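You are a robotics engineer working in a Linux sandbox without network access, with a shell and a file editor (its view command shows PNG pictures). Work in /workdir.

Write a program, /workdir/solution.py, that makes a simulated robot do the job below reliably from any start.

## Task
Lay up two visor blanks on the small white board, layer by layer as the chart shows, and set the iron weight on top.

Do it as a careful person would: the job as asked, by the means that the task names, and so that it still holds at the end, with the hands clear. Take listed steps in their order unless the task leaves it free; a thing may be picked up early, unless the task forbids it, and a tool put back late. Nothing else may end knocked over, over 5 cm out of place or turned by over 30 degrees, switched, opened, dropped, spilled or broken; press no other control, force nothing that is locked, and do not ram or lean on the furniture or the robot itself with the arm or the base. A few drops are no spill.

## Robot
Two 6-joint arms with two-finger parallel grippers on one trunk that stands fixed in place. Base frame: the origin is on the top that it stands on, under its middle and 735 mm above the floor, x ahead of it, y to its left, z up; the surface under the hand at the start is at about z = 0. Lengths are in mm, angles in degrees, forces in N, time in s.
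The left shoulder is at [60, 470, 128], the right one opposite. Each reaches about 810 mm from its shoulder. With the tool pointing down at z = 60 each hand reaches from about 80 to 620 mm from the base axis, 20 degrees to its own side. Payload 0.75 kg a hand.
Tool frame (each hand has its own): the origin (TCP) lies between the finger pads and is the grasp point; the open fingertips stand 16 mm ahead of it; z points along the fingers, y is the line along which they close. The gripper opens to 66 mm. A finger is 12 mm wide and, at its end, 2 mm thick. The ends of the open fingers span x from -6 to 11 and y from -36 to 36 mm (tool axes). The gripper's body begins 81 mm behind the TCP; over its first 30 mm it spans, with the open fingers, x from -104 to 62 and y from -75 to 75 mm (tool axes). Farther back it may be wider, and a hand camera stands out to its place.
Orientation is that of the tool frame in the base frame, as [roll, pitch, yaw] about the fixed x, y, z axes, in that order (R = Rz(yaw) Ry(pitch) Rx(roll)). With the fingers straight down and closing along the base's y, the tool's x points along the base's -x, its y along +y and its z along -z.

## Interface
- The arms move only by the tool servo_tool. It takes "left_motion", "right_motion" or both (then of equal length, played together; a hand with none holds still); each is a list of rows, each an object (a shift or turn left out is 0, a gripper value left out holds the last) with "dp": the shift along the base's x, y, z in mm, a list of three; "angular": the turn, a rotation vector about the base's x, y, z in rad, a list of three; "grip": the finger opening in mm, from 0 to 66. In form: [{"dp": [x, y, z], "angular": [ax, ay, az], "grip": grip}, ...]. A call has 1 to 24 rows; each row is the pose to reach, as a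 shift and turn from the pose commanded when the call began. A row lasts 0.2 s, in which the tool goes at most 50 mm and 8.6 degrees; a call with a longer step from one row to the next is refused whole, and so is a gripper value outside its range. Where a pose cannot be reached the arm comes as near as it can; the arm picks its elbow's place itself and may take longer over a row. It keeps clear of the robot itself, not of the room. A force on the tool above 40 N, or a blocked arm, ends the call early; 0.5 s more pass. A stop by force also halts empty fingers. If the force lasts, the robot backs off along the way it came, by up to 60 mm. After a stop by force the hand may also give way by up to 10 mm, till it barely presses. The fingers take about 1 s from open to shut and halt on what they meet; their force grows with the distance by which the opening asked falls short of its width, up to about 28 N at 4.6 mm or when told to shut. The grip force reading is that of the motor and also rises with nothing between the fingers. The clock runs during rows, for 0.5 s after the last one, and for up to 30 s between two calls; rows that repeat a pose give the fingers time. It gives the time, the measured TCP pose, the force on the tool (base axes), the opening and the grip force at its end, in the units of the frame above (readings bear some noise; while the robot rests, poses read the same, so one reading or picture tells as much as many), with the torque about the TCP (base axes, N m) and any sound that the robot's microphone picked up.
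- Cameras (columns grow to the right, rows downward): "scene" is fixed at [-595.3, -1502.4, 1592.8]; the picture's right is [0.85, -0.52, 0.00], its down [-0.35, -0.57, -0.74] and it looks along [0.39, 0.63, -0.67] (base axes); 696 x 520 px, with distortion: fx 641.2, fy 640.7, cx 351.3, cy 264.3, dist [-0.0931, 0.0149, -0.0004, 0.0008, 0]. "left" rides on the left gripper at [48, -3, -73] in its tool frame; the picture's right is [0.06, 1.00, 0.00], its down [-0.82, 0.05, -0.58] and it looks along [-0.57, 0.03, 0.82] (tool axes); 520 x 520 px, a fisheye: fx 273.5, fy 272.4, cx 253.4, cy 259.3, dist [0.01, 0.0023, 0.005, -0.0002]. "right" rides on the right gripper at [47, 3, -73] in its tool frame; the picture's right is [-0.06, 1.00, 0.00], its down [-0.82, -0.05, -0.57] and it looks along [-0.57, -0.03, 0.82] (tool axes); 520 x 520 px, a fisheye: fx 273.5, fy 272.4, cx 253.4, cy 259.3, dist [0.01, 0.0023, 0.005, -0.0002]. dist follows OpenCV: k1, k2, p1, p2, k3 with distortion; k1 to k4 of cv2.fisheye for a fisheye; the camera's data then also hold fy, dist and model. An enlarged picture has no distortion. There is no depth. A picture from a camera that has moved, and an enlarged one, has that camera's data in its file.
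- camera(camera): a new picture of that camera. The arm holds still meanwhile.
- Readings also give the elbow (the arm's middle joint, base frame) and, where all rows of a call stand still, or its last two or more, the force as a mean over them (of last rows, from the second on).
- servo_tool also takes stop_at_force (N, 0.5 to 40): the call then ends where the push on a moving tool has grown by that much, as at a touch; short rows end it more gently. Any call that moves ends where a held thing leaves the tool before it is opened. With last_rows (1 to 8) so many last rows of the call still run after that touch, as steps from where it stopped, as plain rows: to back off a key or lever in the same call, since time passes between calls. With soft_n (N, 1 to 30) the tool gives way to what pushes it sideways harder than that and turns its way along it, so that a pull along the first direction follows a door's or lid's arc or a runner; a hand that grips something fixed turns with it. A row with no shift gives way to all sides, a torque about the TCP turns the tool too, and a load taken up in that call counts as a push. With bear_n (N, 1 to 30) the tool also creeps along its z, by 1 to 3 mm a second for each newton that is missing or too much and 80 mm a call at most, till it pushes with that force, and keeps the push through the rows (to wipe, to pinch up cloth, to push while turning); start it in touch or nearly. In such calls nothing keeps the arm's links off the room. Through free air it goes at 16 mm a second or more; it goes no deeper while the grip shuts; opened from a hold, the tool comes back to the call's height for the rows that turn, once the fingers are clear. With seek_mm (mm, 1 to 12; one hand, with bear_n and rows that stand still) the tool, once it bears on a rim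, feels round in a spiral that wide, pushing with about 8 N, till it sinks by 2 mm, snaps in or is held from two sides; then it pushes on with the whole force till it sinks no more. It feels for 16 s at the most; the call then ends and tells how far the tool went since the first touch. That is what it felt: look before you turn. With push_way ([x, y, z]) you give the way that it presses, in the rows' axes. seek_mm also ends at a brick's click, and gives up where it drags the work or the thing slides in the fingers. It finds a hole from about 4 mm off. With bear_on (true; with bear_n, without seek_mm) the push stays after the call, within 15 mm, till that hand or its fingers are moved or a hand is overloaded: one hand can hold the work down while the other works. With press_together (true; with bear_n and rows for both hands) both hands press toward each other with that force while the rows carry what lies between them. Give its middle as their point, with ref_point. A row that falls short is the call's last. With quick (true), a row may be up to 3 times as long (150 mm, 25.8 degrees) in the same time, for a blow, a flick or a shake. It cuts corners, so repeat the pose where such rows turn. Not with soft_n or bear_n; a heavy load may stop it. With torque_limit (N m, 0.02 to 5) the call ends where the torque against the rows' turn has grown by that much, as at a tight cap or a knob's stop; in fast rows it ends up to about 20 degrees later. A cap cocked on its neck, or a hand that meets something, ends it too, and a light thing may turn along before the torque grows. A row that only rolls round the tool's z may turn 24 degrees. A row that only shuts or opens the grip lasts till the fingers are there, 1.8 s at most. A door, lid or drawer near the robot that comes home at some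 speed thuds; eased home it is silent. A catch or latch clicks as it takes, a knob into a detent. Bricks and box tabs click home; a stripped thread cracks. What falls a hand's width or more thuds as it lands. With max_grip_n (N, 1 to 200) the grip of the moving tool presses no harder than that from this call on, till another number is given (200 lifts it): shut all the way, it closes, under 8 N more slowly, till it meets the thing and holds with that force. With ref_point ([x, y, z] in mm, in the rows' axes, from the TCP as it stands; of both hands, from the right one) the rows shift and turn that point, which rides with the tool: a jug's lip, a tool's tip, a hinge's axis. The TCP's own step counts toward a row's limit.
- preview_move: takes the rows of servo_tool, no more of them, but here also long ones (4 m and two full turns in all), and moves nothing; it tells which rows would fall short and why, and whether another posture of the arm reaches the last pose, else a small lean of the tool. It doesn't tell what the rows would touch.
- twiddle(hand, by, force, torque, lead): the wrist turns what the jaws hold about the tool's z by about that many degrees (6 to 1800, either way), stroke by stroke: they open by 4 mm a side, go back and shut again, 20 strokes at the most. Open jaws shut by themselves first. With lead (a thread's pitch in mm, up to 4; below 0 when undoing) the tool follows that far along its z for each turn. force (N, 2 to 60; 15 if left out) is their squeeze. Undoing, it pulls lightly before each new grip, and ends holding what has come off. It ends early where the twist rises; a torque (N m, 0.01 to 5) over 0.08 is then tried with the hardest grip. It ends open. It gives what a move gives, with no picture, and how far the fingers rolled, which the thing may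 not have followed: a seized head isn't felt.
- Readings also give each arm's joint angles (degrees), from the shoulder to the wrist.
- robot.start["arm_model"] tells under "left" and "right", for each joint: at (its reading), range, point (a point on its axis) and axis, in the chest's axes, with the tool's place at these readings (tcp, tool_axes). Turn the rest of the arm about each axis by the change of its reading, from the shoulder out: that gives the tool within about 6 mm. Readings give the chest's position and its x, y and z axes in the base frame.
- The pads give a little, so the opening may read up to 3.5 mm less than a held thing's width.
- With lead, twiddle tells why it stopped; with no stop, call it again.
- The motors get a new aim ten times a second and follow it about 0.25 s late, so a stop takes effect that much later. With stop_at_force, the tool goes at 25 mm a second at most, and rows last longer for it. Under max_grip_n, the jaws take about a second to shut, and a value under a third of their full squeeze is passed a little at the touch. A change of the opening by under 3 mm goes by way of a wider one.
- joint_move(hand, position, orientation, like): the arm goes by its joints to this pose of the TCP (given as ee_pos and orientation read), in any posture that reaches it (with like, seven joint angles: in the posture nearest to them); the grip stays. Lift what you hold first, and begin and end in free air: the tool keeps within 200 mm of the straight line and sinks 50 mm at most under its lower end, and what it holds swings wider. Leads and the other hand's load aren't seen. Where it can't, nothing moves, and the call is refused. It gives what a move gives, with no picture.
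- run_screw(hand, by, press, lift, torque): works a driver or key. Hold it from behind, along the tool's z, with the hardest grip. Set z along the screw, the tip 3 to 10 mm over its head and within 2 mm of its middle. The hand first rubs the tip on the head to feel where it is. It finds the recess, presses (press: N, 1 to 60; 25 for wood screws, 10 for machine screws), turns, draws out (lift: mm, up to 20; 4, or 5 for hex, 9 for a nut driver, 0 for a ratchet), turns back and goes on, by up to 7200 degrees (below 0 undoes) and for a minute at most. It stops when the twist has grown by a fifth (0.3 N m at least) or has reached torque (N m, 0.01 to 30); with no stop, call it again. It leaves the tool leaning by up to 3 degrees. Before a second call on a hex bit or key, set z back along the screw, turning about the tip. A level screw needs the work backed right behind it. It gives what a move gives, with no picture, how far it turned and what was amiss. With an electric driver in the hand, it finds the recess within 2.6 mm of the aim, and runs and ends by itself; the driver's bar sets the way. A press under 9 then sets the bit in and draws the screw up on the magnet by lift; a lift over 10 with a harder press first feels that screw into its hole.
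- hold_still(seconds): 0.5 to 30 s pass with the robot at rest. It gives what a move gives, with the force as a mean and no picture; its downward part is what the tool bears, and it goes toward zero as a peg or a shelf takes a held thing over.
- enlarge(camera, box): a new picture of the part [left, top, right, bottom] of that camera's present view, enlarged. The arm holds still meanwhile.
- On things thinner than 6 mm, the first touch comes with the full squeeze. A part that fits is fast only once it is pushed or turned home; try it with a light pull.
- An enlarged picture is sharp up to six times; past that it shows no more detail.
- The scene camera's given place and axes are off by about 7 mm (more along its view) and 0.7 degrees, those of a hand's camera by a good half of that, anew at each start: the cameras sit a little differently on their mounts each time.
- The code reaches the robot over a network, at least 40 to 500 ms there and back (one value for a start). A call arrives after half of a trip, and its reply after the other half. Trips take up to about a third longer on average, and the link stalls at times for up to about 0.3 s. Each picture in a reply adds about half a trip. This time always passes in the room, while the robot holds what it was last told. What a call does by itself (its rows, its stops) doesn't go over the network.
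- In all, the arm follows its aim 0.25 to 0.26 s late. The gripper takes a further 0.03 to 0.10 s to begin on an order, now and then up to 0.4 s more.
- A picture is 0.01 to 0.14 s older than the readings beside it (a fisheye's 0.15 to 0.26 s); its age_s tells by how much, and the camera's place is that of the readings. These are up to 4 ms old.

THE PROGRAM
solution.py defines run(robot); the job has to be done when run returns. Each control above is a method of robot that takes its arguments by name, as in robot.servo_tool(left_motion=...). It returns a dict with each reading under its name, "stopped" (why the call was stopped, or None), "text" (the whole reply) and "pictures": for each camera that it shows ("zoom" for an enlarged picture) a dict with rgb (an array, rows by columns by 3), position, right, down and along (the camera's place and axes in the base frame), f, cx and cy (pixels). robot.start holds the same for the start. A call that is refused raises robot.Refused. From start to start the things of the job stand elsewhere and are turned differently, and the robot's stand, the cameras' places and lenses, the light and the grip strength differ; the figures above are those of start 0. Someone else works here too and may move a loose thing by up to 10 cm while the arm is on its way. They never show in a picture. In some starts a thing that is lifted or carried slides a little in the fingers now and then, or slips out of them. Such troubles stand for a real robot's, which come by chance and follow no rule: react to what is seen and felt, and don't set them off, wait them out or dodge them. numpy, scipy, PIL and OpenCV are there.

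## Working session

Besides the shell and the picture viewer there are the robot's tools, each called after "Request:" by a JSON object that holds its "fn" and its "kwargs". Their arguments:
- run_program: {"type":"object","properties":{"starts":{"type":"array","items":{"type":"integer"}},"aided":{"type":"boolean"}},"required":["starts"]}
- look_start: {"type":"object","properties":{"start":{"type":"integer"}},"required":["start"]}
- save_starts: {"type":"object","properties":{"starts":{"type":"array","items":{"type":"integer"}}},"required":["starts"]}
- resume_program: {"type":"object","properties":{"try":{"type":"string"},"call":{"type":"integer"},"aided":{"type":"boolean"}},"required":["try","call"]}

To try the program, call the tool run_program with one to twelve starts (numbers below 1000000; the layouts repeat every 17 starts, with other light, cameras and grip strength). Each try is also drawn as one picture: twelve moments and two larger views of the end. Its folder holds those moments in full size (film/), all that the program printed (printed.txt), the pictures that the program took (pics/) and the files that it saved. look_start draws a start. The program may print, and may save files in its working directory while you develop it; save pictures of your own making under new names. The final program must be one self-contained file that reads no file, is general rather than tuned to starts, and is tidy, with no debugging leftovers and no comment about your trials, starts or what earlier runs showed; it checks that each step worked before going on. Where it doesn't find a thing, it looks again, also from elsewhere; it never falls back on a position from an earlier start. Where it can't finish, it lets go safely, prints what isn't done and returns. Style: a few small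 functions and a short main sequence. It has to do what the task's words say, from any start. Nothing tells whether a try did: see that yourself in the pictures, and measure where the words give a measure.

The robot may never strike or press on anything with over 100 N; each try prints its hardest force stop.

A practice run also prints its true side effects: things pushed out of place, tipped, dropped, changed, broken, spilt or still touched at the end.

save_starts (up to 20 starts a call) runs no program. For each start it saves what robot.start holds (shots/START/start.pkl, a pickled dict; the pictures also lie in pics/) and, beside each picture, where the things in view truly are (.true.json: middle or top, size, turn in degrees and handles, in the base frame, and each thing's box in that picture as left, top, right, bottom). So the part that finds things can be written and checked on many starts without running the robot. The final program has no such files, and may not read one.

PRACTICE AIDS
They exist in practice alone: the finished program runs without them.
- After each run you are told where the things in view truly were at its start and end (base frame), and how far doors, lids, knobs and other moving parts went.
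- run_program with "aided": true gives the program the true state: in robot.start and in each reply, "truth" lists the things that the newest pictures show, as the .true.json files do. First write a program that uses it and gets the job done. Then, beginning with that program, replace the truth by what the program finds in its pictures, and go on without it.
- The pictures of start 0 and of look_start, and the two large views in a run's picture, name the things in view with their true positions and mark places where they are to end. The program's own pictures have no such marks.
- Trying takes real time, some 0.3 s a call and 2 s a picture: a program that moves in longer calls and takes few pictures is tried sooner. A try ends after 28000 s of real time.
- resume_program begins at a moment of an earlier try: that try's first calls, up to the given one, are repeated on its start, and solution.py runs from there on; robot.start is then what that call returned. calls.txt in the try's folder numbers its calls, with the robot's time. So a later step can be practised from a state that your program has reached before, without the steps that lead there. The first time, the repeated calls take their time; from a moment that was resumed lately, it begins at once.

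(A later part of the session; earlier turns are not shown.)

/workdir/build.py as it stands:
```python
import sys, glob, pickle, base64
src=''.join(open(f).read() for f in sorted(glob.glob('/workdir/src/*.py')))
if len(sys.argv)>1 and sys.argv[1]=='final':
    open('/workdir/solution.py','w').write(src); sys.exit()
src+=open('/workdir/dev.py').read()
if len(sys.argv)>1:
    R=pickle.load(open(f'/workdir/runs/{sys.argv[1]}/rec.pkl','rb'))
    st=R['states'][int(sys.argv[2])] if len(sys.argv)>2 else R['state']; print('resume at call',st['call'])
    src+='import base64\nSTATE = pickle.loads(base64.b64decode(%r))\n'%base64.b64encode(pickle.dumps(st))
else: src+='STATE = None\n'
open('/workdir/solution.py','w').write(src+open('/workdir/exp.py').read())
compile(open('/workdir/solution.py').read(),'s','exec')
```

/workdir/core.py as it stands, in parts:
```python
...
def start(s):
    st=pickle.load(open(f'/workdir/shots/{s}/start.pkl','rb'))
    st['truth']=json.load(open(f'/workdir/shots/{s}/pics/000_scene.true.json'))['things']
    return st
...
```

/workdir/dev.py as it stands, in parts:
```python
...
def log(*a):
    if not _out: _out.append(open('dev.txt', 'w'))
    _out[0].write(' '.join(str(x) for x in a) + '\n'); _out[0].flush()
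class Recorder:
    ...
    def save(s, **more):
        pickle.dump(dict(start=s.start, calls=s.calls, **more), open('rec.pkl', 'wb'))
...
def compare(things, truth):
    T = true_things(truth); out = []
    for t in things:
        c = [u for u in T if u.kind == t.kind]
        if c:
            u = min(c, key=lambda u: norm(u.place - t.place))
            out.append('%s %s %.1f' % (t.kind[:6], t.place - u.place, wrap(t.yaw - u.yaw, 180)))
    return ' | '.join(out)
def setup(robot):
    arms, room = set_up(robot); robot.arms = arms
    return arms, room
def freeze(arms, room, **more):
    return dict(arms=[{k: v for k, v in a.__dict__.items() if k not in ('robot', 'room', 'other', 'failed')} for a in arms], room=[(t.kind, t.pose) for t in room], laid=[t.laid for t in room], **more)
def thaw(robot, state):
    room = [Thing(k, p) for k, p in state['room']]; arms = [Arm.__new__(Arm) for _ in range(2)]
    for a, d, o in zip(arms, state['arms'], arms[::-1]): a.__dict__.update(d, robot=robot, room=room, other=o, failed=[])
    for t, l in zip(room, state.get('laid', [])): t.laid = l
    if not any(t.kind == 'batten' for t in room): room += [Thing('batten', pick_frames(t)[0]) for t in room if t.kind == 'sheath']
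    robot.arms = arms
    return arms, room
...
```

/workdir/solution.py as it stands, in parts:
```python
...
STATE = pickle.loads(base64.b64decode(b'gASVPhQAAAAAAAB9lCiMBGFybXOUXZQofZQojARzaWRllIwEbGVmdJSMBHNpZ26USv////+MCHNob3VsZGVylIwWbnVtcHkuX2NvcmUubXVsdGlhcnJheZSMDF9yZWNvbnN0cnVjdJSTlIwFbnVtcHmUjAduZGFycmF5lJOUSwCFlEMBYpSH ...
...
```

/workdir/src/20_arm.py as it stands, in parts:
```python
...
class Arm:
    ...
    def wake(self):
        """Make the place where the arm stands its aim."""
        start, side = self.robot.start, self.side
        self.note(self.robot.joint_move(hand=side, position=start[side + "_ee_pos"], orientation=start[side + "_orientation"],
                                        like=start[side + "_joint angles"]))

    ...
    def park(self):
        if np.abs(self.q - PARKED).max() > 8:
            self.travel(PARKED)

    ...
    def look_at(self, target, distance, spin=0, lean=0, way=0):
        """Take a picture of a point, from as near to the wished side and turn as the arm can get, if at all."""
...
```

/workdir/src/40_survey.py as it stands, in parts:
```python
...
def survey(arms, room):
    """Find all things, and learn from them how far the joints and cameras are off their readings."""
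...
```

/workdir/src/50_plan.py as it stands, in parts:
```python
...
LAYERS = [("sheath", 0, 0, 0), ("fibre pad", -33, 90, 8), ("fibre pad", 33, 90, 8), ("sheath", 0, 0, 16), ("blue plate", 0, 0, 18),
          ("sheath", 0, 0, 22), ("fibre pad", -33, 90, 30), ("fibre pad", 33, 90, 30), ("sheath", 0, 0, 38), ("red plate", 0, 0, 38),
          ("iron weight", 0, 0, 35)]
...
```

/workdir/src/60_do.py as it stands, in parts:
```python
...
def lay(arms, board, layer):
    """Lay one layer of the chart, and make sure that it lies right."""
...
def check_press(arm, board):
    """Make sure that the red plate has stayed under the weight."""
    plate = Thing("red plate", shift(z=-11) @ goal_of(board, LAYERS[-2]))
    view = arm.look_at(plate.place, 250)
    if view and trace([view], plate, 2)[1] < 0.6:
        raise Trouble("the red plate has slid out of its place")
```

```bash
cd /workdir; cat src/60_do.py src/70_main.py; cat dev.py; cat t49.py; cat t47.py
```

```text
# ---------------------------------------------------------------- finding again

def fibrous(view, pad):
    """Whether a pad's place is coarse all over; on a sheath that shows it better than its outline does."""
    grain = cv2.blur(np.sqrt(cv2.cornerMinEigenVal(view.colours[..., 0], 5).clip(0)), (13, 13))
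    pixels = view.project(apply(pad.pose, [(x, y, 6) for x in (-32, 0, 32) for y in (-16, 16)]))
    return map_coordinates(grain, pixels.T[::-1], order=1).min() > 0.029


def refit(view, thing):
    """Bring a thing's place up to date from a picture; tells whether it was there."""
    if thing.cue == "brown":
        note_fit(view, thing, thing, fibrous(view, thing))
        return fibrous(view, thing)
    fitted, share, _ = trace([view], thing)
    note_fit(view, thing, fitted, share)
    if share > 0.45:
        thing.pose = fitted.pose
    return share > 0.45


def still_there(view, board, held):
    """Whether those edges of the board that neither the stack nor the held thing hides show where they should."""
    (points, *_), clear = match(view, board, 6, [held])
    note_still(view, board, len(points), clear)
    return clear < 8 or len(points) >= 0.45 * clear


def turn_in_hand(view, grip, frame):
    """By how much a pinched sheet, lowered onto a frame, lies askew."""
    fits, pivot = [(0.55, 0.0)], shift(*grip.tip)
    for angle in range(-48, 49, 12):
        fitted, share, _ = trace([view], Thing("sheath", shift(z=4) @ frame @ pivot @ turn("z", angle) @ inverse(pivot)), 1.5)
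        slid = norm(((fitted.pose - frame) @ pivot)[:2, 3])         # it turns more readily than it slides
        fits.append((share - max(slid - 8, 0) / 50, wrap(fitted.yaw - heading(frame[:, 0]))))
    note_turn(view, *max(fits))
    return max(fits)[1]


def confirm(arm, thing):
    """Look down on the place where a thing should be; tells whether it is there."""
    view = arm.look_at(thing.place, 250)
    return view is not None and refit(view, thing)


def find(arm, thing, heights=(0,)):
    """Seek a thing on these levels: from three sides around its last place, then all over the table."""
    others = [other for other in arm.room if other.kind == thing.kind and other is not thing
              and not (other.laid and other.place[2] < heights[-1] - 4)]        # a covered one can't be taken for it
    views = [arm.look_at(thing.place, 320, 0, lean, way) for lean, way in ((0, 0), (25, 90), (25, -90))]
    for reach in (170, 620):
        views = [view for view in views if view] + (photograph([arm, arm.other], overview) if reach > 170 else [])
        roughs = [rough for z in heights for rough in search(views, Thing(thing.kind, shift(*thing.place[:2], z)), reach)[:5]
                  if on_table(rough, arm.room) and all(norm((rough.place - other.place)[:2]) > 30 for other in others)]
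        traced = [(*trace([view for view in views if steep(view, rough)], rough, slack)[:2], slack) for rough in roughs for slack in (0, 6)]
        fitted, share, _ = max(traced, key=lambda found: found[1] - found[2] / 40, default=(None, 0, 0))
        if share > 0.5:
            note_fit(views[0], thing, fitted, share)
            thing.pose = fitted.pose
            return
    raise Trouble("the %s cannot be found" % thing.kind)


def find_board(arm, board):
    """Find the board again; what has been laid on it has gone along."""
    before = board.pose
    if not (confirm(arm, board) and lies_at(board, before, 8)):
        find(arm, board)
    if lies_at(board, before, 8):               # these pictures tell its place less exactly than the survey did
        board.pose = before
    board.pose = min(alike(board.kind, board.pose), key=lambda pose: norm(pose[:3, 0] - before[:3, 0]))
    for thing in arm.room:
        if thing.laid:
            thing.pose = board.pose @ inverse(before) @ thing.pose


# ---------------------------------------------------------------- handling

def take(arm, thing, grip, frame, lean):
    """Grip a thing, after a close look at it, and lift it."""
    above, near = pick_path(thing.kind, grip, frame, lean)[:2]
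    arm.travel(arm.joints(above), grip=OPEN)
    arm.glide([near])
    frame = inverse(thing.pose) @ frame
    if not refit(arm.look(), thing):
        raise Trouble("the %s has been moved" % thing.kind)
    frame = thing.pose @ frame
    path = pick_path(thing.kind, grip, frame, lean)[2:]
    higher = arm.reach(path.pop(0), grip=grip.width)
    path = [higher @ pose for pose in path]
    if thing.kind == "sheath":                  # the lower finger only ever moves forward, so that the edge stays on it
        arm.reach(path.pop(0))
        note("under", arm)
        arm.glide([path.pop(0)], 1.8)
        arm.glide([path.pop(0)], 1.0, grip=0)
        held = inverse(grip.pose(frame, 90 + overhang(grip)[1])) @ frame
    else:
        note("down", arm)
        held = inverse(arm.pose) @ frame
    arm.grip(0, 10 if thing.kind == "fibre pad" else 200)
    note("shut", arm)
    if arm.width < FIRM[thing.kind]:
        raise Trouble("the %s was missed" % thing.kind)
    body = thing.parts[0]
    arm.load = np.c_[apply(held, body.rim(np.arange(8) / 8 * len(body.corners))[0]), np.full(8, 5)]
    arm.glide(path, 8)
    note("up", arm)
    if arm.width < FIRM[thing.kind]:
        raise Trouble("the %s is slipping" % thing.kind)


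def lower(arm, thing, holds, frames):
    """Bring the held thing down close to one of these frames, with the first of these grips that allows it.

    Returns that grip and frame, the way back up, and the way on."""
    for grip in holds:
        cost, frame, lean = best_end(arm, place_path, thing.kind, grip, frames)
        if cost < np.inf:
            path, near = place_path(thing.kind, grip, frame, lean), 4 if thing.kind == "sheath" else 1
            arm.travel(arm.joints(path[0]), 30)
            arm.glide(path[1:near + 1], 7)
            return grip, frame, path[near - 1::-1], path[max(near, 2):]
    raise Trouble("the %s cannot be laid down there" % thing.kind)


def balance(arm, weight, pose):
    """Let the weight settle between barely opened fingers. While the soft stack leans under it, set it more to the other side."""
    for tries_left in (4, 3, 2, 1, 0):
        arm.grip(38)
        fitted = trace([arm.look()], weight)[0]
        aside = apply(inverse(arm.pose), fitted.place)[1]
        note_balance(arm, aside)
        if abs(aside) < 3.5 or not tries_left:
            return
        arm.grip(0)
        back = shift(*-np.clip(0.7 * aside, -5, 5) * arm.pose[:3, 1])
        arm.glide([shift(z=14) @ pose, shift(z=14) @ back @ pose], 3)
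        pose, weight.pose = back @ pose, back @ weight.pose
        arm.reach(pose)


def let_go(arm, thing, grip, frame, path):
    """Set the lowered thing down, to rest in this frame, and take the hand away."""
    arm.reach(path[0])
    note("set", arm)
    thing.pose, arm.load = frame, arm.load[:0]
    if thing.kind == "iron weight" and frame[2, 3] > 12:
        balance(arm, thing, path[0])
    if thing.kind == "sheath":
        arm.glide([path[1]], 1.5, grip=16)
        arm.glide([path[2]], 3)
    else:
        arm.grip(grip.width)
    arm.glide(path[-1:])


def put_down(arm, thing, grip, frames):
    """Lay the held thing on the table."""
    _, frame, _, onward = lower(arm, thing, [grip], frames)
    let_go(arm, thing, grip, frame, onward)


def put_on(arm, thing, grip, board, layer):
    """Lay the held thing on the board; if the board has moved, or a sheet has turned in the fingers, aim anew first."""
    holds, sink = [grip], shift(z=SINK.get(thing.kind, 0))
    for tries_left in (2, 1, 0):
        grip, frame, back, onward = lower(arm, thing, holds, alike(thing.kind, sink @ goal_of(board, layer)))
        view = arm.look()
        askew = turn_in_hand(view, grip, frame) if thing.kind == "sheath" else 0
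        on_board = still_there(view, board, Thing(thing.kind, shift(z=12) @ frame))
        firm = arm.width >= FIRM[thing.kind]
        if firm and (not tries_left or (on_board and abs(askew) < 7)):
            return let_go(arm, thing, grip, inverse(sink) @ frame, onward)
        arm.glide(back, 7)
        if not firm:
            raise Trouble("the %s is slipping" % thing.kind)
        holds = [grip.turned(share * askew) for share in (1, 0.5, 0)]
        if not on_board:
            arm.park()
            find_board(arm.other, board)
            arm.other.park()


def back_off(arm, width):
    """Open the hand and draw it back and up."""
    arm.load = arm.load[:0]
    for step in (lambda: arm.grip(max(arm.width, width)), lambda: arm.glide([arm.pose @ shift(z=-20)], 6),
                 lambda: arm.glide([shift(z=50) @ arm.pose], 6)):
        with contextlib.suppress(Trouble):
            step()


def carry(arm, thing, grip, frame, lean, put):
    """Take a thing and put it somewhere. If that fails, it is put back, or marked to be sought where it was lost."""
    try:
        take(arm, thing, grip, frame, lean)
        put(arm, thing, grip)
    except Trouble:
        arm.failed.append(grip)
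        if len(arm.load):
            homes = pick_frames(thing)
            thing.pose = thing.put(*apply(arm.pose, arm.load[:, :3]).mean(0)[:2], thing.yaw).pose
            with contextlib.suppress(Trouble):
                arm.play([arm.aim] * 4, 0)
                put_down(arm, thing, grip, homes)
        raise


def push(arm, sheet, path, width, way):
    """Push a sheet by its edge with both fingertips."""
    arm.travel(arm.joints(path[0]), grip=width)
    arm.glide([path[1]])
    higher = arm.reach(path[2])
    note("behind", arm)
    arm.glide([higher @ pose for pose in path[3:5]], 5)
    note("pushed", arm)
    sheet.pose = shift(*way) @ sheet.pose
    arm.glide(path[5:])


def next_move(arms, things, board, layer):
    """The move that brings one of these things towards its place: the function to call, and its arguments."""
    kind, goal, room = layer[0], goal_of(board, layer), arms[0].room
    if kind == "sheath" and things[0].place[2] > 12:
        ground = max((thing for thing in room if thing.laid), key=lambda thing: thing.place[2], default=board)
        return push, plan_push(arms, things[0], goal, ground.kind)
    askew = kind == "iron weight" and things[0].place[2] > 12   # then it has to come level on the table first
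    if not askew and (chosen := plan(arms, things, goal)):
        return functools.partial(carry, put=functools.partial(put_on, board=board, layer=layer)), chosen
    if kind == "sheath":                        # one that the chart shields goes along its batten first
        return push, next(filter(None, (plan_push(arms, sheet, place) for sheet, place in free_places(things, room))), None)
    for place in spare_places(room, board)[:8]:
        if chosen := plan(arms, things, place):
            return functools.partial(carry, put=functools.partial(put_down, frames=alike(kind, place))), chosen
    return None, None


def improve(arms, things, board, layer):
    """Make that move; returns the arm, the thing, and whether all went well."""
    move, chosen = next_move(arms, things, board, layer)
    if chosen is None:
        print("No way to move the", layer[0])
        return min(arms, key=lambda arm: norm(arm.shoulder - things[0].place)), things[0], False
    arm, thing = chosen[:2]
    note_plan(*chosen)
    with set_aside(thing, arm.room):
        try:
            move(*chosen)
        except Trouble as trouble:
            print("Trying again:", trouble)
            back_off(arm, grips(thing.kind)[0].width)
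            return arm, thing, False
    return arm, thing, True


def lies_at(thing, goal, within):
    """Whether a thing is within so many mm and degrees of its goal."""
    off = inverse(goal) @ thing.pose
    return norm(off[:2, 3]) < within and (thing.kind == "iron weight" or abs(wrap(heading(off[:, 0]), 180)) < within)


def lay(arms, board, layer):
    """Lay one layer of the chart, and make sure that it lies right."""
    kind = layer[0]
    things = [thing for thing in arms[0].room if thing.kind == kind and not thing.laid]
    within = {"fibre pad": 15, "iron weight": 12}.get(kind, 10)
    for _ in range(14):
        for arm in arms:
            arm.park()
        arm, thing, went_well = improve(arms, things, board, layer)
        find_board(arm, board)
        goal = goal_of(board, layer)
        if not (went_well and confirm(arm, thing)):
            find(arm, thing, (0, 16, goal[2, 3]))
        note_goal(arm, thing, goal)
        if lies_at(thing, goal, within):
            thing.laid = True
            return arm
        things, within = [thing], within + 2 * lies_at(thing, goal, 20)     # a near miss is not chased for ever
    raise Trouble("the %s does not come to lie right" % kind)


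def check_press(arm, board):
    """Make sure that the red plate has stayed under the weight."""
    plate = Thing("red plate", shift(z=-11) @ goal_of(board, LAYERS[-2]))
    view = arm.look_at(plate.place, 250)
    if view and trace([view], plate, 2)[1] < 0.6:
        raise Trouble("the red plate has slid out of its place")


# ---------------------------------------------------------------- the job

def run(robot):
    arms, room = set_up(robot)
    left = list(LAYERS)
    try:
        for arm in arms:
            arm.wake()
        survey(arms, room)
        board = next(thing for thing in room if thing.kind == "white board")
        while left:
            arm = lay(arms, board, left[0])
            if len(left) == 1:
                check_press(arm, board)
            left.pop(0)
        print("Both blanks are laid up, with the weight on top.")
    except (Trouble, robot.Refused) as trouble:
        print("Stopped: %s. Not laid: %s." % (trouble, ", ".join(layer[0] for layer in left)))
    for arm in arms:
        with contextlib.suppress(Trouble):
            arm.park()


# ======== development harness ========
import pickle, time, traceback
np.set_printoptions(precision=1, suppress=True, linewidth=200)
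_out = []
def log(*a):
    if not _out: _out.append(open('dev.txt', 'w'))
    _out[0].write(' '.join(str(x) for x in a) + '\n'); _out[0].flush()
class Recorder:
    def __init__(s, robot):
        s.robot, s.start, s.Refused, s.calls, s.truth = robot, robot.start, robot.Refused, [], robot.start.get('truth')
    def __getattr__(s, name):
        def call(**kw):
            rep = getattr(s.robot, name)(**kw)
            small = dict(rep, pictures={k: {a: b for a, b in p.items() if a != 'rgb'} for k, p in (rep.get('pictures') or {}).items()})
            s.calls.append(dict(name=name, kw=kw, rep=small, aims=[a.aim.copy() for a in s.__dict__.get('arms', [])]))
            if rep.get('truth'): s.truth = rep['truth']
            if rep.get('stopped') or 'out of reach' in rep['text'] or 'leant' in rep['text']: log('   !! call', len(s.calls), rep.get('stopped'), rep['text'][:130].split(chr(10))[0])
            return rep
        return call
    def save(s, **more):
        pickle.dump(dict(start=s.start, calls=s.calls, **more), open('rec.pkl', 'wb'))
NAMES={'white board':'small white board','sheath':'sheath piece','fibre pad':'fibre pad','blue plate':'blue parting plate','red plate':'red press plate','iron weight':'iron weight','chart':'layer chart'}
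def true_things(truth):
    out=[]
    for t in truth:
        k={v:k for k,v in NAMES.items()}.get(t['name'])
        if k is None: continue
        if k in('sheath','fibre pad'):
            C=np.array(t.get('own_corners',t['corners'])); c=C.mean(0)
            a=(C[1]-C[0]+C[2]-C[3])/2; b=(C[2]-C[1]+C[3]-C[0])/2
            if norm(a)<norm(b): a,b=b,a
            a/=norm(a); n=np.cross(a,b); n*=np.sign(n[2])/norm(n)
            P=shift(*(c-n*(1 if k=='sheath' else 3))); P[:3,:3]=np.c_[a,np.cross(n,a),n]
        elif k=='chart': P=shift(*t['centre'][:2])@turn('z',t['yaw'])@shift(0,-96)@turn('x',63.2)
        else: P=shift(*t['centre'][:2],t['foot_top_z'][0])@turn('z',t['yaw'])
        out.append(Thing(k,P))
    return out
def compare(things, truth):
    T = true_things(truth); out = []
    for t in things:
        c = [u for u in T if u.kind == t.kind]
        if c:
            u = min(c, key=lambda u: norm(u.place - t.place))
            out.append('%s %s %.1f' % (t.kind[:6], t.place - u.place, wrap(t.yaw - u.yaw, 180)))
    return ' | '.join(out)
def setup(robot):
    arms, room = set_up(robot); robot.arms = arms
    return arms, room
def freeze(arms, room, **more):
    return dict(arms=[{k: v for k, v in a.__dict__.items() if k not in ('robot', 'room', 'other', 'failed')} for a in arms], room=[(t.kind, t.pose) for t in room], laid=[t.laid for t in room], **more)
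def thaw(robot, state):
    room = [Thing(k, p) for k, p in state['room']]; arms = [Arm.__new__(Arm) for _ in range(2)]
    for a, d, o in zip(arms, state['arms'], arms[::-1]): a.__dict__.update(d, robot=robot, room=room, other=o, failed=[])
    for t, l in zip(room, state.get('laid', [])): t.laid = l
    if not any(t.kind == 'batten' for t in room): room += [Thing('batten', pick_frames(t)[0]) for t in room if t.kind == 'sheath']
    robot.arms = arms
    return arms, room
def zoom(robot, view, P, half=50):
    u, v = np.clip(view.project(np.array([P], float))[0], half, 520 - half)
    return robot.enlarge(camera=view.arm.side, box=[int(u - half), int(v - half), int(u + half), int(v + half)])
def show(robot, name='sheath', near=None):
    for t in robot.truth:
        if name in t['name'] and (near is None or norm(np.subtract(t['centre'][:2], near[:2])) < 110):
            log('   TRUTH', t['name'], t['centre'])
print = log
def note(tag, arm):
    robot = arm.robot; rep = [c for c in robot.calls if c['name'] == 'servo_tool'][-1]['rep']
    log('  ', tag, len(robot.calls), 'tip', apply(arm.pose, [3, 0, 16]), 'w', arm.width, rep.get(arm.side + '_wrist_force'), rep.get(arm.side + '_grip_force'), '')
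def note_fit(view, thing, fitted, share):
    robot = view.arm.robot; d = inverse(thing.pose) @ fitted.pose
    log('   fit', len(robot.calls), thing.kind, '%.2f' % share, 'moved', d[:2, 3], '%.1f' % heading(d[:, 0]), 'err', compare([fitted], robot.truth or []))
def note_plan(arm, thing, grip, frame, lean):
    if isinstance(grip, list): log('PUSH', arm.side, thing.place, frame, lean)
    else: log('TAKE', thing.kind, arm.side, thing.place, grip.tip, grip.way, grip.spin, lean)
def note_goal(arm, thing, goal):
    d = inverse(goal) @ thing.pose
    log('   SEEN', d[:3, 3], '%.1f' % wrap(heading(d[:, 0]), 180), 'TRUE', off_goal(arm.robot, thing.kind, goal) if arm.robot.truth else '')
def off_goal(robot, kind, goal):
    c = [u for u in true_things(robot.truth) if u.kind == kind]
    if not c: return 'unseen'
    u = min(c, key=lambda u: norm((u.place - goal[:3, 3]) * [1, 1, 8])); d = inverse(goal) @ u.pose
    return 'off goal %s yaw %.1f tilt %.1f' % (d[:3, 3], wrap(heading(d[:, 0]), 180), np.degrees(np.arccos(d[2, 2])))
def in_hand(arm, kind='sheath'):
    u = min((t for t in arm.robot.truth if t['name'] == NAMES[kind]), key=lambda t: norm(t['centre'] - arm.pose[:3, 3]))
    return str(apply(inverse(arm.pose), u['own_corners'] if 'own_corners' in u else [u['centre']]).round().tolist())
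def bite(arm):
    arm.look()
    u = min((t for t in arm.robot.truth if t['name'] == NAMES['sheath']), key=lambda t: norm(t['centre'] - apply(arm.pose, [0, 0, 60])))
    C = apply(inverse(arm.pose), u['own_corners']); out = []
    for x in (-2, 3, 8):
        P = [a + (b - a) * (x - a[0]) / (b[0] - a[0]) for a, b in zip(C, np.roll(C, 1, 0)) if (a[0] - x) * (b[0] - x) < 0]
        out.append(16 - min(p[2] for p in P) if P else np.nan)
    return '%s c%s' % (np.round(out), u['centre'])
def note_still(view, thing, n, clear):
    log('   still', len(view.arm.robot.calls), thing.kind, n, clear)
def note_turn(view, share, angle):
    log('   turn', len(view.arm.robot.calls), '%.0f' % angle, '%.2f' % share)
def note_balance(arm, aside):
    T = arm.robot.truth or []
    log('   balance', len(arm.robot.calls), '%.1f' % aside, 'w', arm.width, apply(arm.pose, [3, 0, 16]), [(t['centre'], t.get('tilt')) for t in T if 'iron' in t['name']])
exec(open('/workdir/t39.py').read().split("if __name__")[0])
D=pickle.load(open('after.pkl','rb'))
KINDS['stack']=('laden',0.45,KINDS['white board'][2])
for name,f in (('a',lambda *rgb: np.maximum(np.min(rgb,0),np.ptp(rgb,axis=0)-0.15).clip(-0.1)),('b',lambda *rgb: np.maximum(np.min(rgb,0),np.ptp(rgb,axis=0)-0.15))):
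  CUES['laden']=f; res=[]
  for d in D:
    if d['layer'] not in (0,2,4,8,10): continue
    v=loadv(d); board=[Thing(k,p) for k,p in d['room'] if k=='white board'][0]
    v.arm.room=[Thing(l[0],goal_of(board,l)) for l in LAYERS[:d['layer']+1]]
    r=search([v],Thing('stack',shift(*board.place+[20,-30,0])),170)
    r=sorted(r[:5],key=lambda t:norm(t.place-board.place)); room=v.arm.room; v.arm.room=[]
    ft,sh,_=trace([v],Thing(board.kind,r[0].pose)) if r else (board,0,0)
    res.append((d['layer'],r[0].score if r else 0,norm(r[0].place-board.place) if r else 99,sh,norm(ft.place-board.place)))
  res=np.array(res)
  for i in (0,2,4,8,10):
    r=res[res[:,0]==i]; print(name,i,len(r),'score',np.sort(r[:,1])[[0,1,2,8]],'off',np.sort(r[:,2])[[8,-2,-1]],'share',np.sort(r[:,3])[[0,1,2,8]],np.sort(r[:,4])[-2:])
exec(open('/workdir/t39.py').read().split("if __name__")[0])
D=pickle.load(open('after.pkl','rb')); res=[]
for d in D:
    v=loadv(d); board=[Thing(k,p) for k,p in d['room'] if k=='white board'][0]
    v.arm.room=[Thing(l[0],goal_of(board,l)) for l in LAYERS[:d['layer']+1]]
    f,sh,_=trace([v],board); o=inverse(board.pose)@f.pose; res.append((d['layer'],sh,norm(o[:2,3]),abs(heading(o[:,0]))))
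res=np.array(res)
for i in (0,4,6,9,10):
    r=res[res[:,0]==i]; print(i,len(r),'share',np.percentile(r[:,1],[0,10,50]),'off',np.percentile(r[:,2],[50,90,100]),'yaw',r[:,3].max().round(1))
```

```bash
cd /workdir; cat t39.py; cat core.py | head -40; cat exp.py; cat sb.py; cat t28.py; ls runs | tail -30; cat t46.py | head -40
```

```text
exec(open('/workdir/core.py').read())
import sys
def loadv(d):
    a=Arm.__new__(Arm); a.__dict__.update(d['arm']); a.room=[]; v=View(a,d['lens']); v.reading,v.width=d['reading'],d['width']; return v
if __name__=='__main__':
    D=pickle.load(open('wnear.pkl','rb')); ims=[]
    for d in D[int(sys.argv[1]):int(sys.argv[2])]:
        v=loadv(d); t=Thing('iron weight',d['true']); f,sh,seen=trace([v],Thing('iron weight',shift(*d['prior'])))
        print(d['run'],d['n'],(np.array(d['prior'])-t.place)[:2],(f.place-t.place)[:2],'%.2f'%sh)
        im=v.lens['rgb'][:,:,::-1].copy()
        if len(sys.argv)>3: im=cv2.cvtColor(np.nan_to_num(128+200*v.cue('iron')).clip(0,255).astype(np.uint8),cv2.COLOR_GRAY2BGR)
        im=overlay(v,[t],im=im); im=overlay(v,[f],im=im,col=(0,0,255))
        ims.append(im[90:410,100:420])
    grid(ims,4,380)
import glob as _g
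for _f in sorted(_g.glob('/workdir/src/*.py')): exec(compile(open(_f).read(), _f, 'exec'))
import pickle, json
np.set_printoptions(precision=2, suppress=True, linewidth=200)
class Fake:
    def __init__(s, st): s.start = st
def start(s):
    st=pickle.load(open(f'/workdir/shots/{s}/start.pkl','rb'))
    st['truth']=json.load(open(f'/workdir/shots/{s}/pics/000_scene.true.json'))['things']
    return st
def overlay(view, things, sc=1, im=None, col=(0,255,0)):
    if im is None: im=cv2.resize(view.lens['rgb'][:,:,::-1],None,fx=sc,fy=sc,interpolation=cv2.INTER_CUBIC)
    for t in things:
        for p in view.project(apply(t.pose,t.outline(12)[0])): cv2.circle(im,tuple(np.round(((p+.5)*sc-.5)*16).astype(int)),14,col,-1,cv2.LINE_AA,4)
    return im
def grid(ims, cols, size=None, out='/workdir/view/m.png'):
    if size: ims=[cv2.resize(i,(size,int(size*i.shape[0]/i.shape[1])),interpolation=cv2.INTER_AREA) for i in ims]
    ims=list(ims)+[ims[0]*0]*(-len(ims)%cols)
    cv2.imwrite(out,np.vstack([np.hstack(ims[r:r+cols]) for r in range(0,len(ims),cols)]))
NAMES={'white board':'small white board','sheath':'sheath piece','fibre pad':'fibre pad','blue plate':'blue parting plate','red plate':'red press plate','iron weight':'iron weight','chart':'layer chart'}
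def overlay(view, things, sc=1, im=None, col=(0,255,0)):
    if im is None: im=cv2.resize(view.lens['rgb'][:,:,::-1],None,fx=sc,fy=sc,interpolation=cv2.INTER_CUBIC)
    for t in things:
        for p in view.project(apply(t.pose,t.outline(view.pose[:3,3])[0])): cv2.circle(im,tuple(np.round(((p+.5)*sc-.5)*16).astype(int)),14,col,-1,cv2.LINE_AA,4)
    return im
def true_things(truth):
    out=[]
    for t in truth:
        k={v:k for k,v in NAMES.items()}.get(t['name'])
        if k is None: continue
        if k in('sheath','fibre pad'):
            C=np.array(t.get('own_corners',t['corners'])); c=C.mean(0)
            a=(C[1]-C[0]+C[2]-C[3])/2; b=(C[2]-C[1]+C[3]-C[0])/2
            if norm(a)<norm(b): a,b=b,a
            a/=norm(a); n=np.cross(a,b); n*=np.sign(n[2])/norm(n)
            P=shift(*(c-n*(1 if k=='sheath' else 3))); P[:3,:3]=np.c_[a,np.cross(n,a),n]
        elif k=='chart': P=shift(*t['centre'][:2])@turn('z',t['yaw'])@shift(0,-96)@turn('x',63.2)
        else: P=shift(*t['centre'][:2],t['foot_top_z'][0])@turn('z',t['yaw'])
        out.append(Thing(k,P))
    return out
def run(robot):
    robot = Recorder(robot); states = []; base = STATE['call'] if STATE else 0
    try:
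        if STATE: arms, room = thaw(robot, STATE)
        else:
            arms, room = setup(robot)
            for arm in arms: arm.wake()
            survey(arms, room); log(len(robot.calls), compare(room, robot.start.get('truth') or []))
        board = [t for t in room if t.kind == 'white board'][0]
        for index in range((STATE or {}).get('index', 0), len(LAYERS)):
            states.append(freeze(arms, room, call=base + len(robot.calls), index=index))
            log("LAYER", index); arm = lay(arms, board, LAYERS[index])
        check_press(arm, board)
        for arm in arms: arm.park()
        log('DONE')
    except Exception:
        log(traceback.format_exc())
    robot.save(states=states)
_put_on, _n = put_on, []
def put_on(arm, thing, grip, board, layer):
    _n.append(1)
    if len(_n) == 1: board = Thing(board.kind, board.pose @ shift(y=11))
    g = globals(); old = g['still_there']; g['still_there'] = lambda *a: True
    _put_on(arm, thing, grip, board, layer); g['still_there'] = old
# brief summary: only unusual layers and the end state
import sys,glob,re,subprocess
for p in sys.argv[1:]:
    for d in sorted(glob.glob(f'/workdir/runs/{p}*')):
        run=d.split('/')[-1]
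        out=subprocess.run(['python3','/workdir/sm.py',run],capture_output=True,text=True).stdout.split('== ')[1]
        out=re.sub(r'Traceback.*?(\S*(Trouble|Error))',r'\1',out,flags=re.S); out=re.sub(r'\n\s+',' ',out)
        for l in out.split('\n'):
            m=re.match(r'\d+:',l)
            if not m: print(l); continue
            t=re.findall(r'true (\S+),(\S+),\S+/(\S+) t(\d+)',l) or [('99',0,0,0)]
            x,y,a,tilt=map(float,t[-1]); lay=int(l.split(':')[0])
            if len(t)>1 or 'Tr' in l or '!!' in l or len(re.findall(r'\(\d+/',l))>1 or max(abs(x),abs(y))>9 or (abs(a)>8 and lay<10): print(' ',l[:700])
        print(subprocess.run(['python3','/workdir/t28.py',run],capture_output=True,text=True).stdout.split('\n')[3])
# end state of the stack against the true board
exec(open('/workdir/core.py').read())
import sys
for p in sys.argv[1:]:
  for d in sorted(_g.glob(f'/workdir/runs/{p}*')):
    R=pickle.load(open(d+'/rec.pkl','rb')); cams=[(i+1,c) for i,c in enumerate(R['calls']) if c['name']=='camera']
    print(d)
    for i,c in cams[-3:]:
        T=true_things(c['rep']['truth']); B=[t for t in T if t.kind=='white board']
        if not B: continue
        B=B[0]; out=[]
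        raw={tuple(np.round(t['centre'][:2])):t for t in c['rep']['truth']}
        for t in sorted(c['rep']['truth'],key=lambda t:t['centre'][2]):
            o=apply(inverse(B.frame),t['centre'])
            if norm(o[:2])<70 and 'board' not in t['name']: out.append('%s %s'%(t['name'][:2],o.round().astype(int).tolist())+(' t%s'%t['tilt'] if t.get('tilt') else ''))
        print(' ',i,' '.join(out))
028_start9
029_start19
030_start1
030_start10
030_start21
030_start22
030_start23
030_start3
031_start21
032_start1
032_start11
032_start12
032_start14
032_start15
032_start16
032_start21
032_start22
033_start21
034_start1
035_start30
035_start33
035_start34
035_start36
035_start37
035_start38
035_start40
035_start41
035_start42
035_start43
036_start38
exec(open('/workdir/t39.py').read().split("if __name__")[0])
D=pickle.load(open('after.pkl','rb'))
for kind,layer,sink in (('blue plate',4,4),('red plate',9,7),('iron weight',10,9),('red plate',10,18)):
    for dz,slack in ((0,0),(sink,0),(sink,2)):
        r=[]
        for d in D:
            if d['layer']!=layer: continue
            v=loadv(d); board=[Thing(k,p) for k,p in d['room'] if k=='white board'][0]
            goal=goal_of(board,[l for l in LAYERS if l[0]==kind][0]); T=[t for t in true_things(d['truth']) if t.kind==kind]; B=[t for t in true_things(d['truth']) if t.kind=='white board'][0]
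            f,sh,_=trace([v],Thing(kind,shift(z=-dz)@goal),slack)
            r.append((sh,norm((f.place-board.place-T[0].place+B.place)[:2]) if T else 99))
        r=np.array(r); print(kind,layer,dz,slack,'share',np.sort(r[:,0])[[0,1,2,8]],'err',np.sort(r[:,1])[[8,-3,-2,-1]])
```

```bash
cd /workdir; cat > exp_bv.py <<'E'
BV = []
def board_views(arms, board, layer):
    for arm in arms:
        for a in arms: a.park()
        off = np.random.default_rng(len(BV)).uniform(-60, 60, 3) * [1, 1, 0]
        views = [arm.look_at(board.place + off, 320, 0, lean, way) for lean, way in ((0, 0), (25, 90), (25, -90))]
        BV.append(dict(layer=layer, off=off, room=[(t.kind, t.pose, t.laid) for t in arm.room], truth=arm.robot.truth,
                       views=[dict(arm={k: v for k, v in arm.__dict__.items() if k not in ('robot', 'room', 'other', 'failed')}, lens=v.lens, reading=v.reading, width=v.width) for v in views if v]))
    pickle.dump(BV, open('bv.pkl', 'wb'))
def run(robot):
    robot = Recorder(robot); states = []; base = STATE['call'] if STATE else 0
    try:
        if STATE: arms, room = thaw(robot, STATE)
        else:
            arms, room = setup(robot)
            for arm in arms: arm.wake()
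            survey(arms, room); log(len(robot.calls), compare(room, robot.start.get('truth') or []))
        board = [t for t in room if t.kind == 'white board'][0]
        for index in range((STATE or {}).get('index', 0), len(LAYERS)):
            states.append(freeze(arms, room, call=base + len(robot.calls), index=index))
            log("LAYER", index); arm = lay(arms, board, LAYERS[index])
            if index in (0, 2, 4, 7, 8, 9, 10): board_views(arms, board, index)
        check_press(arm, board)
        for arm in arms: arm.park()
        log('DONE')
    except Exception:
        log(traceback.format_exc())
    robot.save(states=states)
E
cp exp_bv.py exp.py; python3 build.py
```

```text
(no output)
```

Request:
{"fn": "run_program", "kwargs": {"starts": [38,43], "aided": true}}

```text
start 38: the program ran to its end; ended at 1102 s after 551 calls; force stops 0; side effects: none; picture: runs/037_start38/film.png
truly, at the start (base frame, mm): sheath piece middle [255.0, 345.0, 7.0], its own corners [[305.0, 276.0, 12.0], [305.0, 415.0, 12.0], [207.0, 416.0, 1.0], [206.0, 274.0, 1.0]], 100% lying open; sheath piece middle [255.0, 515.0, 7.0], its own corners [[305.0, 445.0, 12.0], [304.0, 585.0, 12.0], [205.0, 585.0, 1.0], [204.0, 444.0, 1.0]], 100% lying open; sheath piece middle [395.0, 345.0, 7.0], its own corners [[445.0, 274.0, 12.0], [443.0, 414.0, 12.0], [346.0, 414.0, 1.0], [346.0, 275.0, 1.0]], 100% lying open; sheath piece middle [395.0, 515.0, 7.0], its own corners [[445.0, 445.0, 12.0], [444.0, 584.0, 12.0], [344.0, 586.0, 1.0], [344.0, 445.0, 1.0]], 100% lying open; fibre pad middle [430.0, 210.0, 7.0]; fibre pad middle [430.0, 115.0, 7.0]; fibre pad middle [430.0, 20.0, 7.0]; fibre pad middle [405.0, -76.0, 7.0]; blue parting plate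 middle [207.0, -114.0, 11.0], turned 127.0 degrees; red press plate middle [375.0, -328.0, 13.0], turned -9.0 degrees; iron weight middle [136.0, -344.0, 23.0], turned 1.0 degrees; small white board middle [246.0, 180.0, 8.0], turned 178.0 degrees; layer chart middle [600.0, 141.0, 133.0], turned -96.0 degrees
truly, at the end (base frame, mm): sheath piece middle [246.0, 182.0, 17.0], its own corners [[319.0, 224.0, 17.0], [182.0, 239.0, 17.0], [169.0, 141.0, 17.0], [311.0, 125.0, 17.0]], 100% lying open; sheath piece middle [245.0, 183.0, 26.0], its own corners [[318.0, 229.0, 25.0], [178.0, 237.0, 25.0], [173.0, 137.0, 27.0], [313.0, 127.0, 27.0]], 100% lying open; sheath piece middle [241.0, 175.0, 42.0], its own corners [[317.0, 217.0, 40.0], [178.0, 232.0, 39.0], [166.0, 135.0, 44.0], [304.0, 119.0, 44.0]], 100% lying open; sheath piece middle [241.0, 178.0, 32.0], its own corners [[317.0, 220.0, 31.0], [179.0, 236.0, 31.0], [165.0, 136.0, 33.0], [305.0, 119.0, 33.0]], 100% lying open; fibre pad middle [278.0, 176.0, 37.0]; fibre pad middle [277.0, 177.0, 21.0]; blue parting plate middle [246.0, 178.0, 38.0], turned 178.0 degrees; red press plate middle [243.0, 180.0, 55.0], turned 0.0 degrees; iron weight middle [246.0, 181.0, 75.0], turned 113.0 degrees; small white board middle [246.0, 180.0, 8.0], turned 178.0 degrees

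start 43: the program ran to its end; ended at 1105 s after 480 calls; force stops 0; side effects: none; picture: runs/037_start43/film.png
truly, at the start (base frame, mm): sheath piece middle [255.0, 245.0, 7.0], its own corners [[305.0, 176.0, 12.0], [305.0, 315.0, 12.0], [207.0, 316.0, 1.0], [206.0, 174.0, 1.0]], 100% lying open; sheath piece middle [255.0, 415.0, 7.0], its own corners [[305.0, 345.0, 12.0], [304.0, 485.0, 12.0], [205.0, 485.0, 1.0], [204.0, 344.0, 1.0]], 100% lying open; sheath piece middle [395.0, 245.0, 7.0], its own corners [[445.0, 174.0, 12.0], [443.0, 315.0, 12.0], [346.0, 315.0, 1.0], [346.0, 175.0, 1.0]], 100% lying open; sheath piece middle [395.0, 415.0, 7.0], its own corners [[445.0, 345.0, 12.0], [444.0, 485.0, 12.0], [344.0, 486.0, 1.0], [344.0, 345.0, 1.0]], 100% lying open; fibre pad middle [430.0, 110.0, 7.0]; fibre pad middle [430.0, 15.0, 7.0]; fibre pad middle [430.0, -80.0, 7.0]; fibre pad middle [405.0, -176.0, 7.0]; blue parting plate middle [172.0, -261.0, 11.0], turned -8.0 degrees; red press plate middle [515.0, -349.0, 13.0], turned -167.0 degrees; iron weight middle [192.0, -381.0, 23.0], turned -162.0 degrees; small white board middle [211.0, -22.0, 8.0], turned 57.0 degrees; layer chart middle [623.0, -3.0, 133.0], turned -91.0 degrees
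truly, at the end (base frame, mm): sheath piece middle [210.0, -22.0, 26.0], its own corners [[217.0, -106.0, 27.0], [289.0, 12.0, 25.0], [206.0, 64.0, 25.0], [131.0, -56.0, 27.0]], 100% lying open; sheath piece middle [206.0, -22.0, 32.0], its own corners [[209.0, 64.0, 32.0], [124.0, -47.0, 33.0], [203.0, -108.0, 33.0], [290.0, 2.0, 32.0]], 100% lying open; sheath piece middle [213.0, -23.0, 17.0], its own corners [[210.0, -110.0, 17.0], [294.0, 2.0, 17.0], [217.0, 62.0, 17.0], [133.0, -48.0, 17.0]], 100% lying open; sheath piece middle [217.0, -16.0, 42.0], its own corners [[202.0, 68.0, 40.0], [142.0, -56.0, 42.0], [232.0, -102.0, 44.0], [293.0, 25.0, 41.0]], 100% lying open; fibre pad middle [230.0, 5.0, 37.0]; fibre pad middle [193.0, -50.0, 37.0]; blue parting plate middle [212.0, -22.0, 38.0], turned 57.0 degrees; red press plate middle [211.0, -19.0, 55.0], turned 57.0 degrees; iron weight middle [212.0, -19.0, 75.0], turned -135.0 degrees; small white board middle [211.0, -22.0, 8.0], turned 57.0 degrees
```

```bash
cd /workdir; python3 sb.py 037; for r in runs/037*; do sed -n '/LAYER 10/,$p' $r/dev.txt; done
```

```text
037_start38
survey 71 calls, worst xy 6.0
  0: TL f1.00 w1.6 a-1 (2/9) f1.00 a-3 (2/7) f1.00 f.96 seen -1,3/-4 true -0,0,0/-5 t0;
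  3: TL f.96 w1.9 a-10 (1/7) a-1 (2/2) f1.00 f.89 seen 0,3/-1 true -0,0,0/-2 t0;
  5: TL f.68 w1.6 a-8 (0/1) a-4 (0/0) f1.00 f.96 seen -5,-2/-5 true -4,-4,0/-5 t0;
  9: TR f.26 Trying again: the red plate has been moved f.55 f.83 seen 190,-479/-5 true 188,-483,-54/-4 t0; TR f.90 w13.0 (5/5) f.58 f.83 f.67 seen -4,2/1 true -2,-3,1/1 t0;
  10: TR f.81 !!479 Trying again: stopped in row 11 (right hand): the held thing left the tool; the commanded pose is now the measured one f.50 f.83 seen -99,-527/2 true -100,-528,-51/-3 t0; TR f.83 w21.6 f.60 f.87 seen 6,-187/2 true 6,-186,-51/-63 t0; TL f.91 w21.4 (42/42) b2.8 f1.00 f.74 seen -1,-0/0 true 0,-1,-1/-65 t0; DONE 
  549 sh [0, -2, 17] fi [33, 2, 21] fi [-31, 2, 21] sh [1, -3, 26] sh [5, 2, 32] fi [-32, 3, 37] fi [33, 2, 37] bl [0, 2, 38] t1 sh [5, 5, 42] re [3, 0, 55] t3 ir [0, -1, 75] t3
037_start43
survey 76 calls, worst xy 6.5
  479 sh [0, -2, 17] fi [32, 0, 21] fi [-33, 1, 22] sh [-1, 1, 26] sh [-3, 4, 32] fi [33, -1, 37] fi [-33, 0, 37] bl [1, -1, 38] t1 sh [8, -2, 42] re [3, 2, 55] t1 ir [3, 1, 75] t1
LAYER 10
TAKE iron weight right [ 133. -339.    0.] [-1.7  0.  25. ] 0 0 -10
   fit 474 iron weight 0.81 moved [ 5. -2.] 0.0 err iron w [2. 3. 0.] -1.0
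   down 476 tip [ 137.6 -343.2   24.2] w 55.9 [1.1, 3.4, 0.3] 0.0 
   shut 478 tip [ 138.2 -342.9   25. ] w 21.4 [0.7, -0.3, 0.4] 33.2 
   !! call 479 stopped in row 11 (right hand): the held thing left the tool; the commanded pose is now the measured one t: 967.1
Trying again: stopped in row 11 (right hand): the held thing left the tool; the commanded pose is now the measured one
   fit 485 white board 0.50 moved [ 0.8 -0.5] -0.5 err white  [ 0.3  1.6 -0. ] -0.1
   fit 491 iron weight 0.83 moved [-8. -4.] 0.0 err iron w [0.6 1.3 0. ] 5.0
   SEEN [ -99.2 -526.8  -51. ] 1.6 TRUE off goal [ -99.8 -528.1  -51. ] yaw -3.4 tilt 0.0
TAKE iron weight right [ 131.6 -341.7    0. ] [ 3.3  0.  26. ] 0 180 20
   fit 495 iron weight 0.83 moved [1. 2.] 0.0 err iron w [1.6 3.3 0. ] 5.0
   down 498 tip [ 130.9 -343.8   26.5] w 55.9 [-1.7, -2.0, 2.4] 0.0 
   shut 500 tip [ 131.2 -343.9   26.5] w 21.6 [-0.1, -0.9, -0.3] 32.8 
   up 501 tip [ 131.6 -341.5  106.4] w 21.6 [2.1, -0.8, -9.8] 33.0 
   set 505 tip [252.7  -0.2  26. ] w 21.6 [0.9, 1.8, -0.3] 33.1 
   fit 509 white board 0.60 moved [1.1 0.3] -0.8 err white  [ 0.7  2.4 -0. ] -0.4
   fit 511 iron weight 0.87 moved [-4. -5.] 0.0 err iron w [ 0. -1.  0.] 65.0
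   SEEN [   5.7 -187.   -51. ] 1.6 TRUE off goal [   5.7 -186.   -51. ] yaw -63.4 tilt 0.0
TAKE iron weight left [246.  -5.   0.] [ 0.  0. 24.] 0 0 0
   fit 515 iron weight 0.91 moved [2. 3.] 0.0 err iron w [2. 2. 0.] 65.0
   down 518 tip [248.7  -1.1  23.8] w 55.8 [-4.4, 8.9, -0.2] 0.1 
   shut 520 tip [249.   -1.9  24.2] w 21.4 [1.6, -4.8, 0.3] 32.7 
   up 521 tip [247.9   0.7  90.1] w 21.4 [0.9, -0.6, -12.2] 33.5 
   still 524 white board 42 42
   set 526 tip [245.4 181.4  78.3] w 21.4 [1.7, -1.0, 4.1] 33.3 
   balance 528 2.8 w 38.5 [245.4 181.4  78.3] [([245.0, 181.0, 75.0], 2)]
   fit 532 white board 1.00 moved [-0.1  0.9] -0.2 err white  [-0.5  3.  -0. ] 0.2
   fit 534 iron weight 0.74 moved [-1. -0.] 0.0 err iron w [-1.4  1.1  1. ] 65.4
   SEEN [-1. -0.  0.] 0.0 TRUE off goal [ 0.5 -1.1 -1. ] yaw -65.4 tilt 0.0
DONE
LAYER 10
TAKE iron weight right [ 195. -380.    0.] [ 1.7  0.  25. ] 0 180 10
   fit 443 iron weight 0.87 moved [0. 0.] 0.0 err iron w [3. 1. 0.] -18.0
   down 444 tip [ 192.7 -381.2   24.6] w 56.1 [-1.0, -0.9, 4.0] 0.0 
   shut 446 tip [ 192.7 -381.2   25.3] w 21.3 [0.3, 1.1, 0.2] 29.3 
   up 447 tip [ 194.3 -381.2  104.3] w 21.3 [1.3, 0.4, -12.8] 28.5 
   still 450 white board 36 37
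   set 452 tip [211.5 -21.   79.1] w 21.3 [3.5, 8.8, 1.6] 29.3 
   balance 454 -0.4 w 38.5 [211.7 -20.7  79.3] [([212.0, -19.0, 75.0], 1)]
   fit 458 white board 1.00 moved [-1.1  0.5] -0.0 err white  [ 0.   1.7 -0. ] 0.1
   fit 460 iron weight 0.77 moved [-1.1 -1.9] -0.0 err iron w [-0.9  1.4  0. ] 12.1
   SEEN [1.1 1.9 0. ] 0.0 TRUE off goal [0.5 0.4 0. ] yaw -12.1 tilt 0.0
DONE
```

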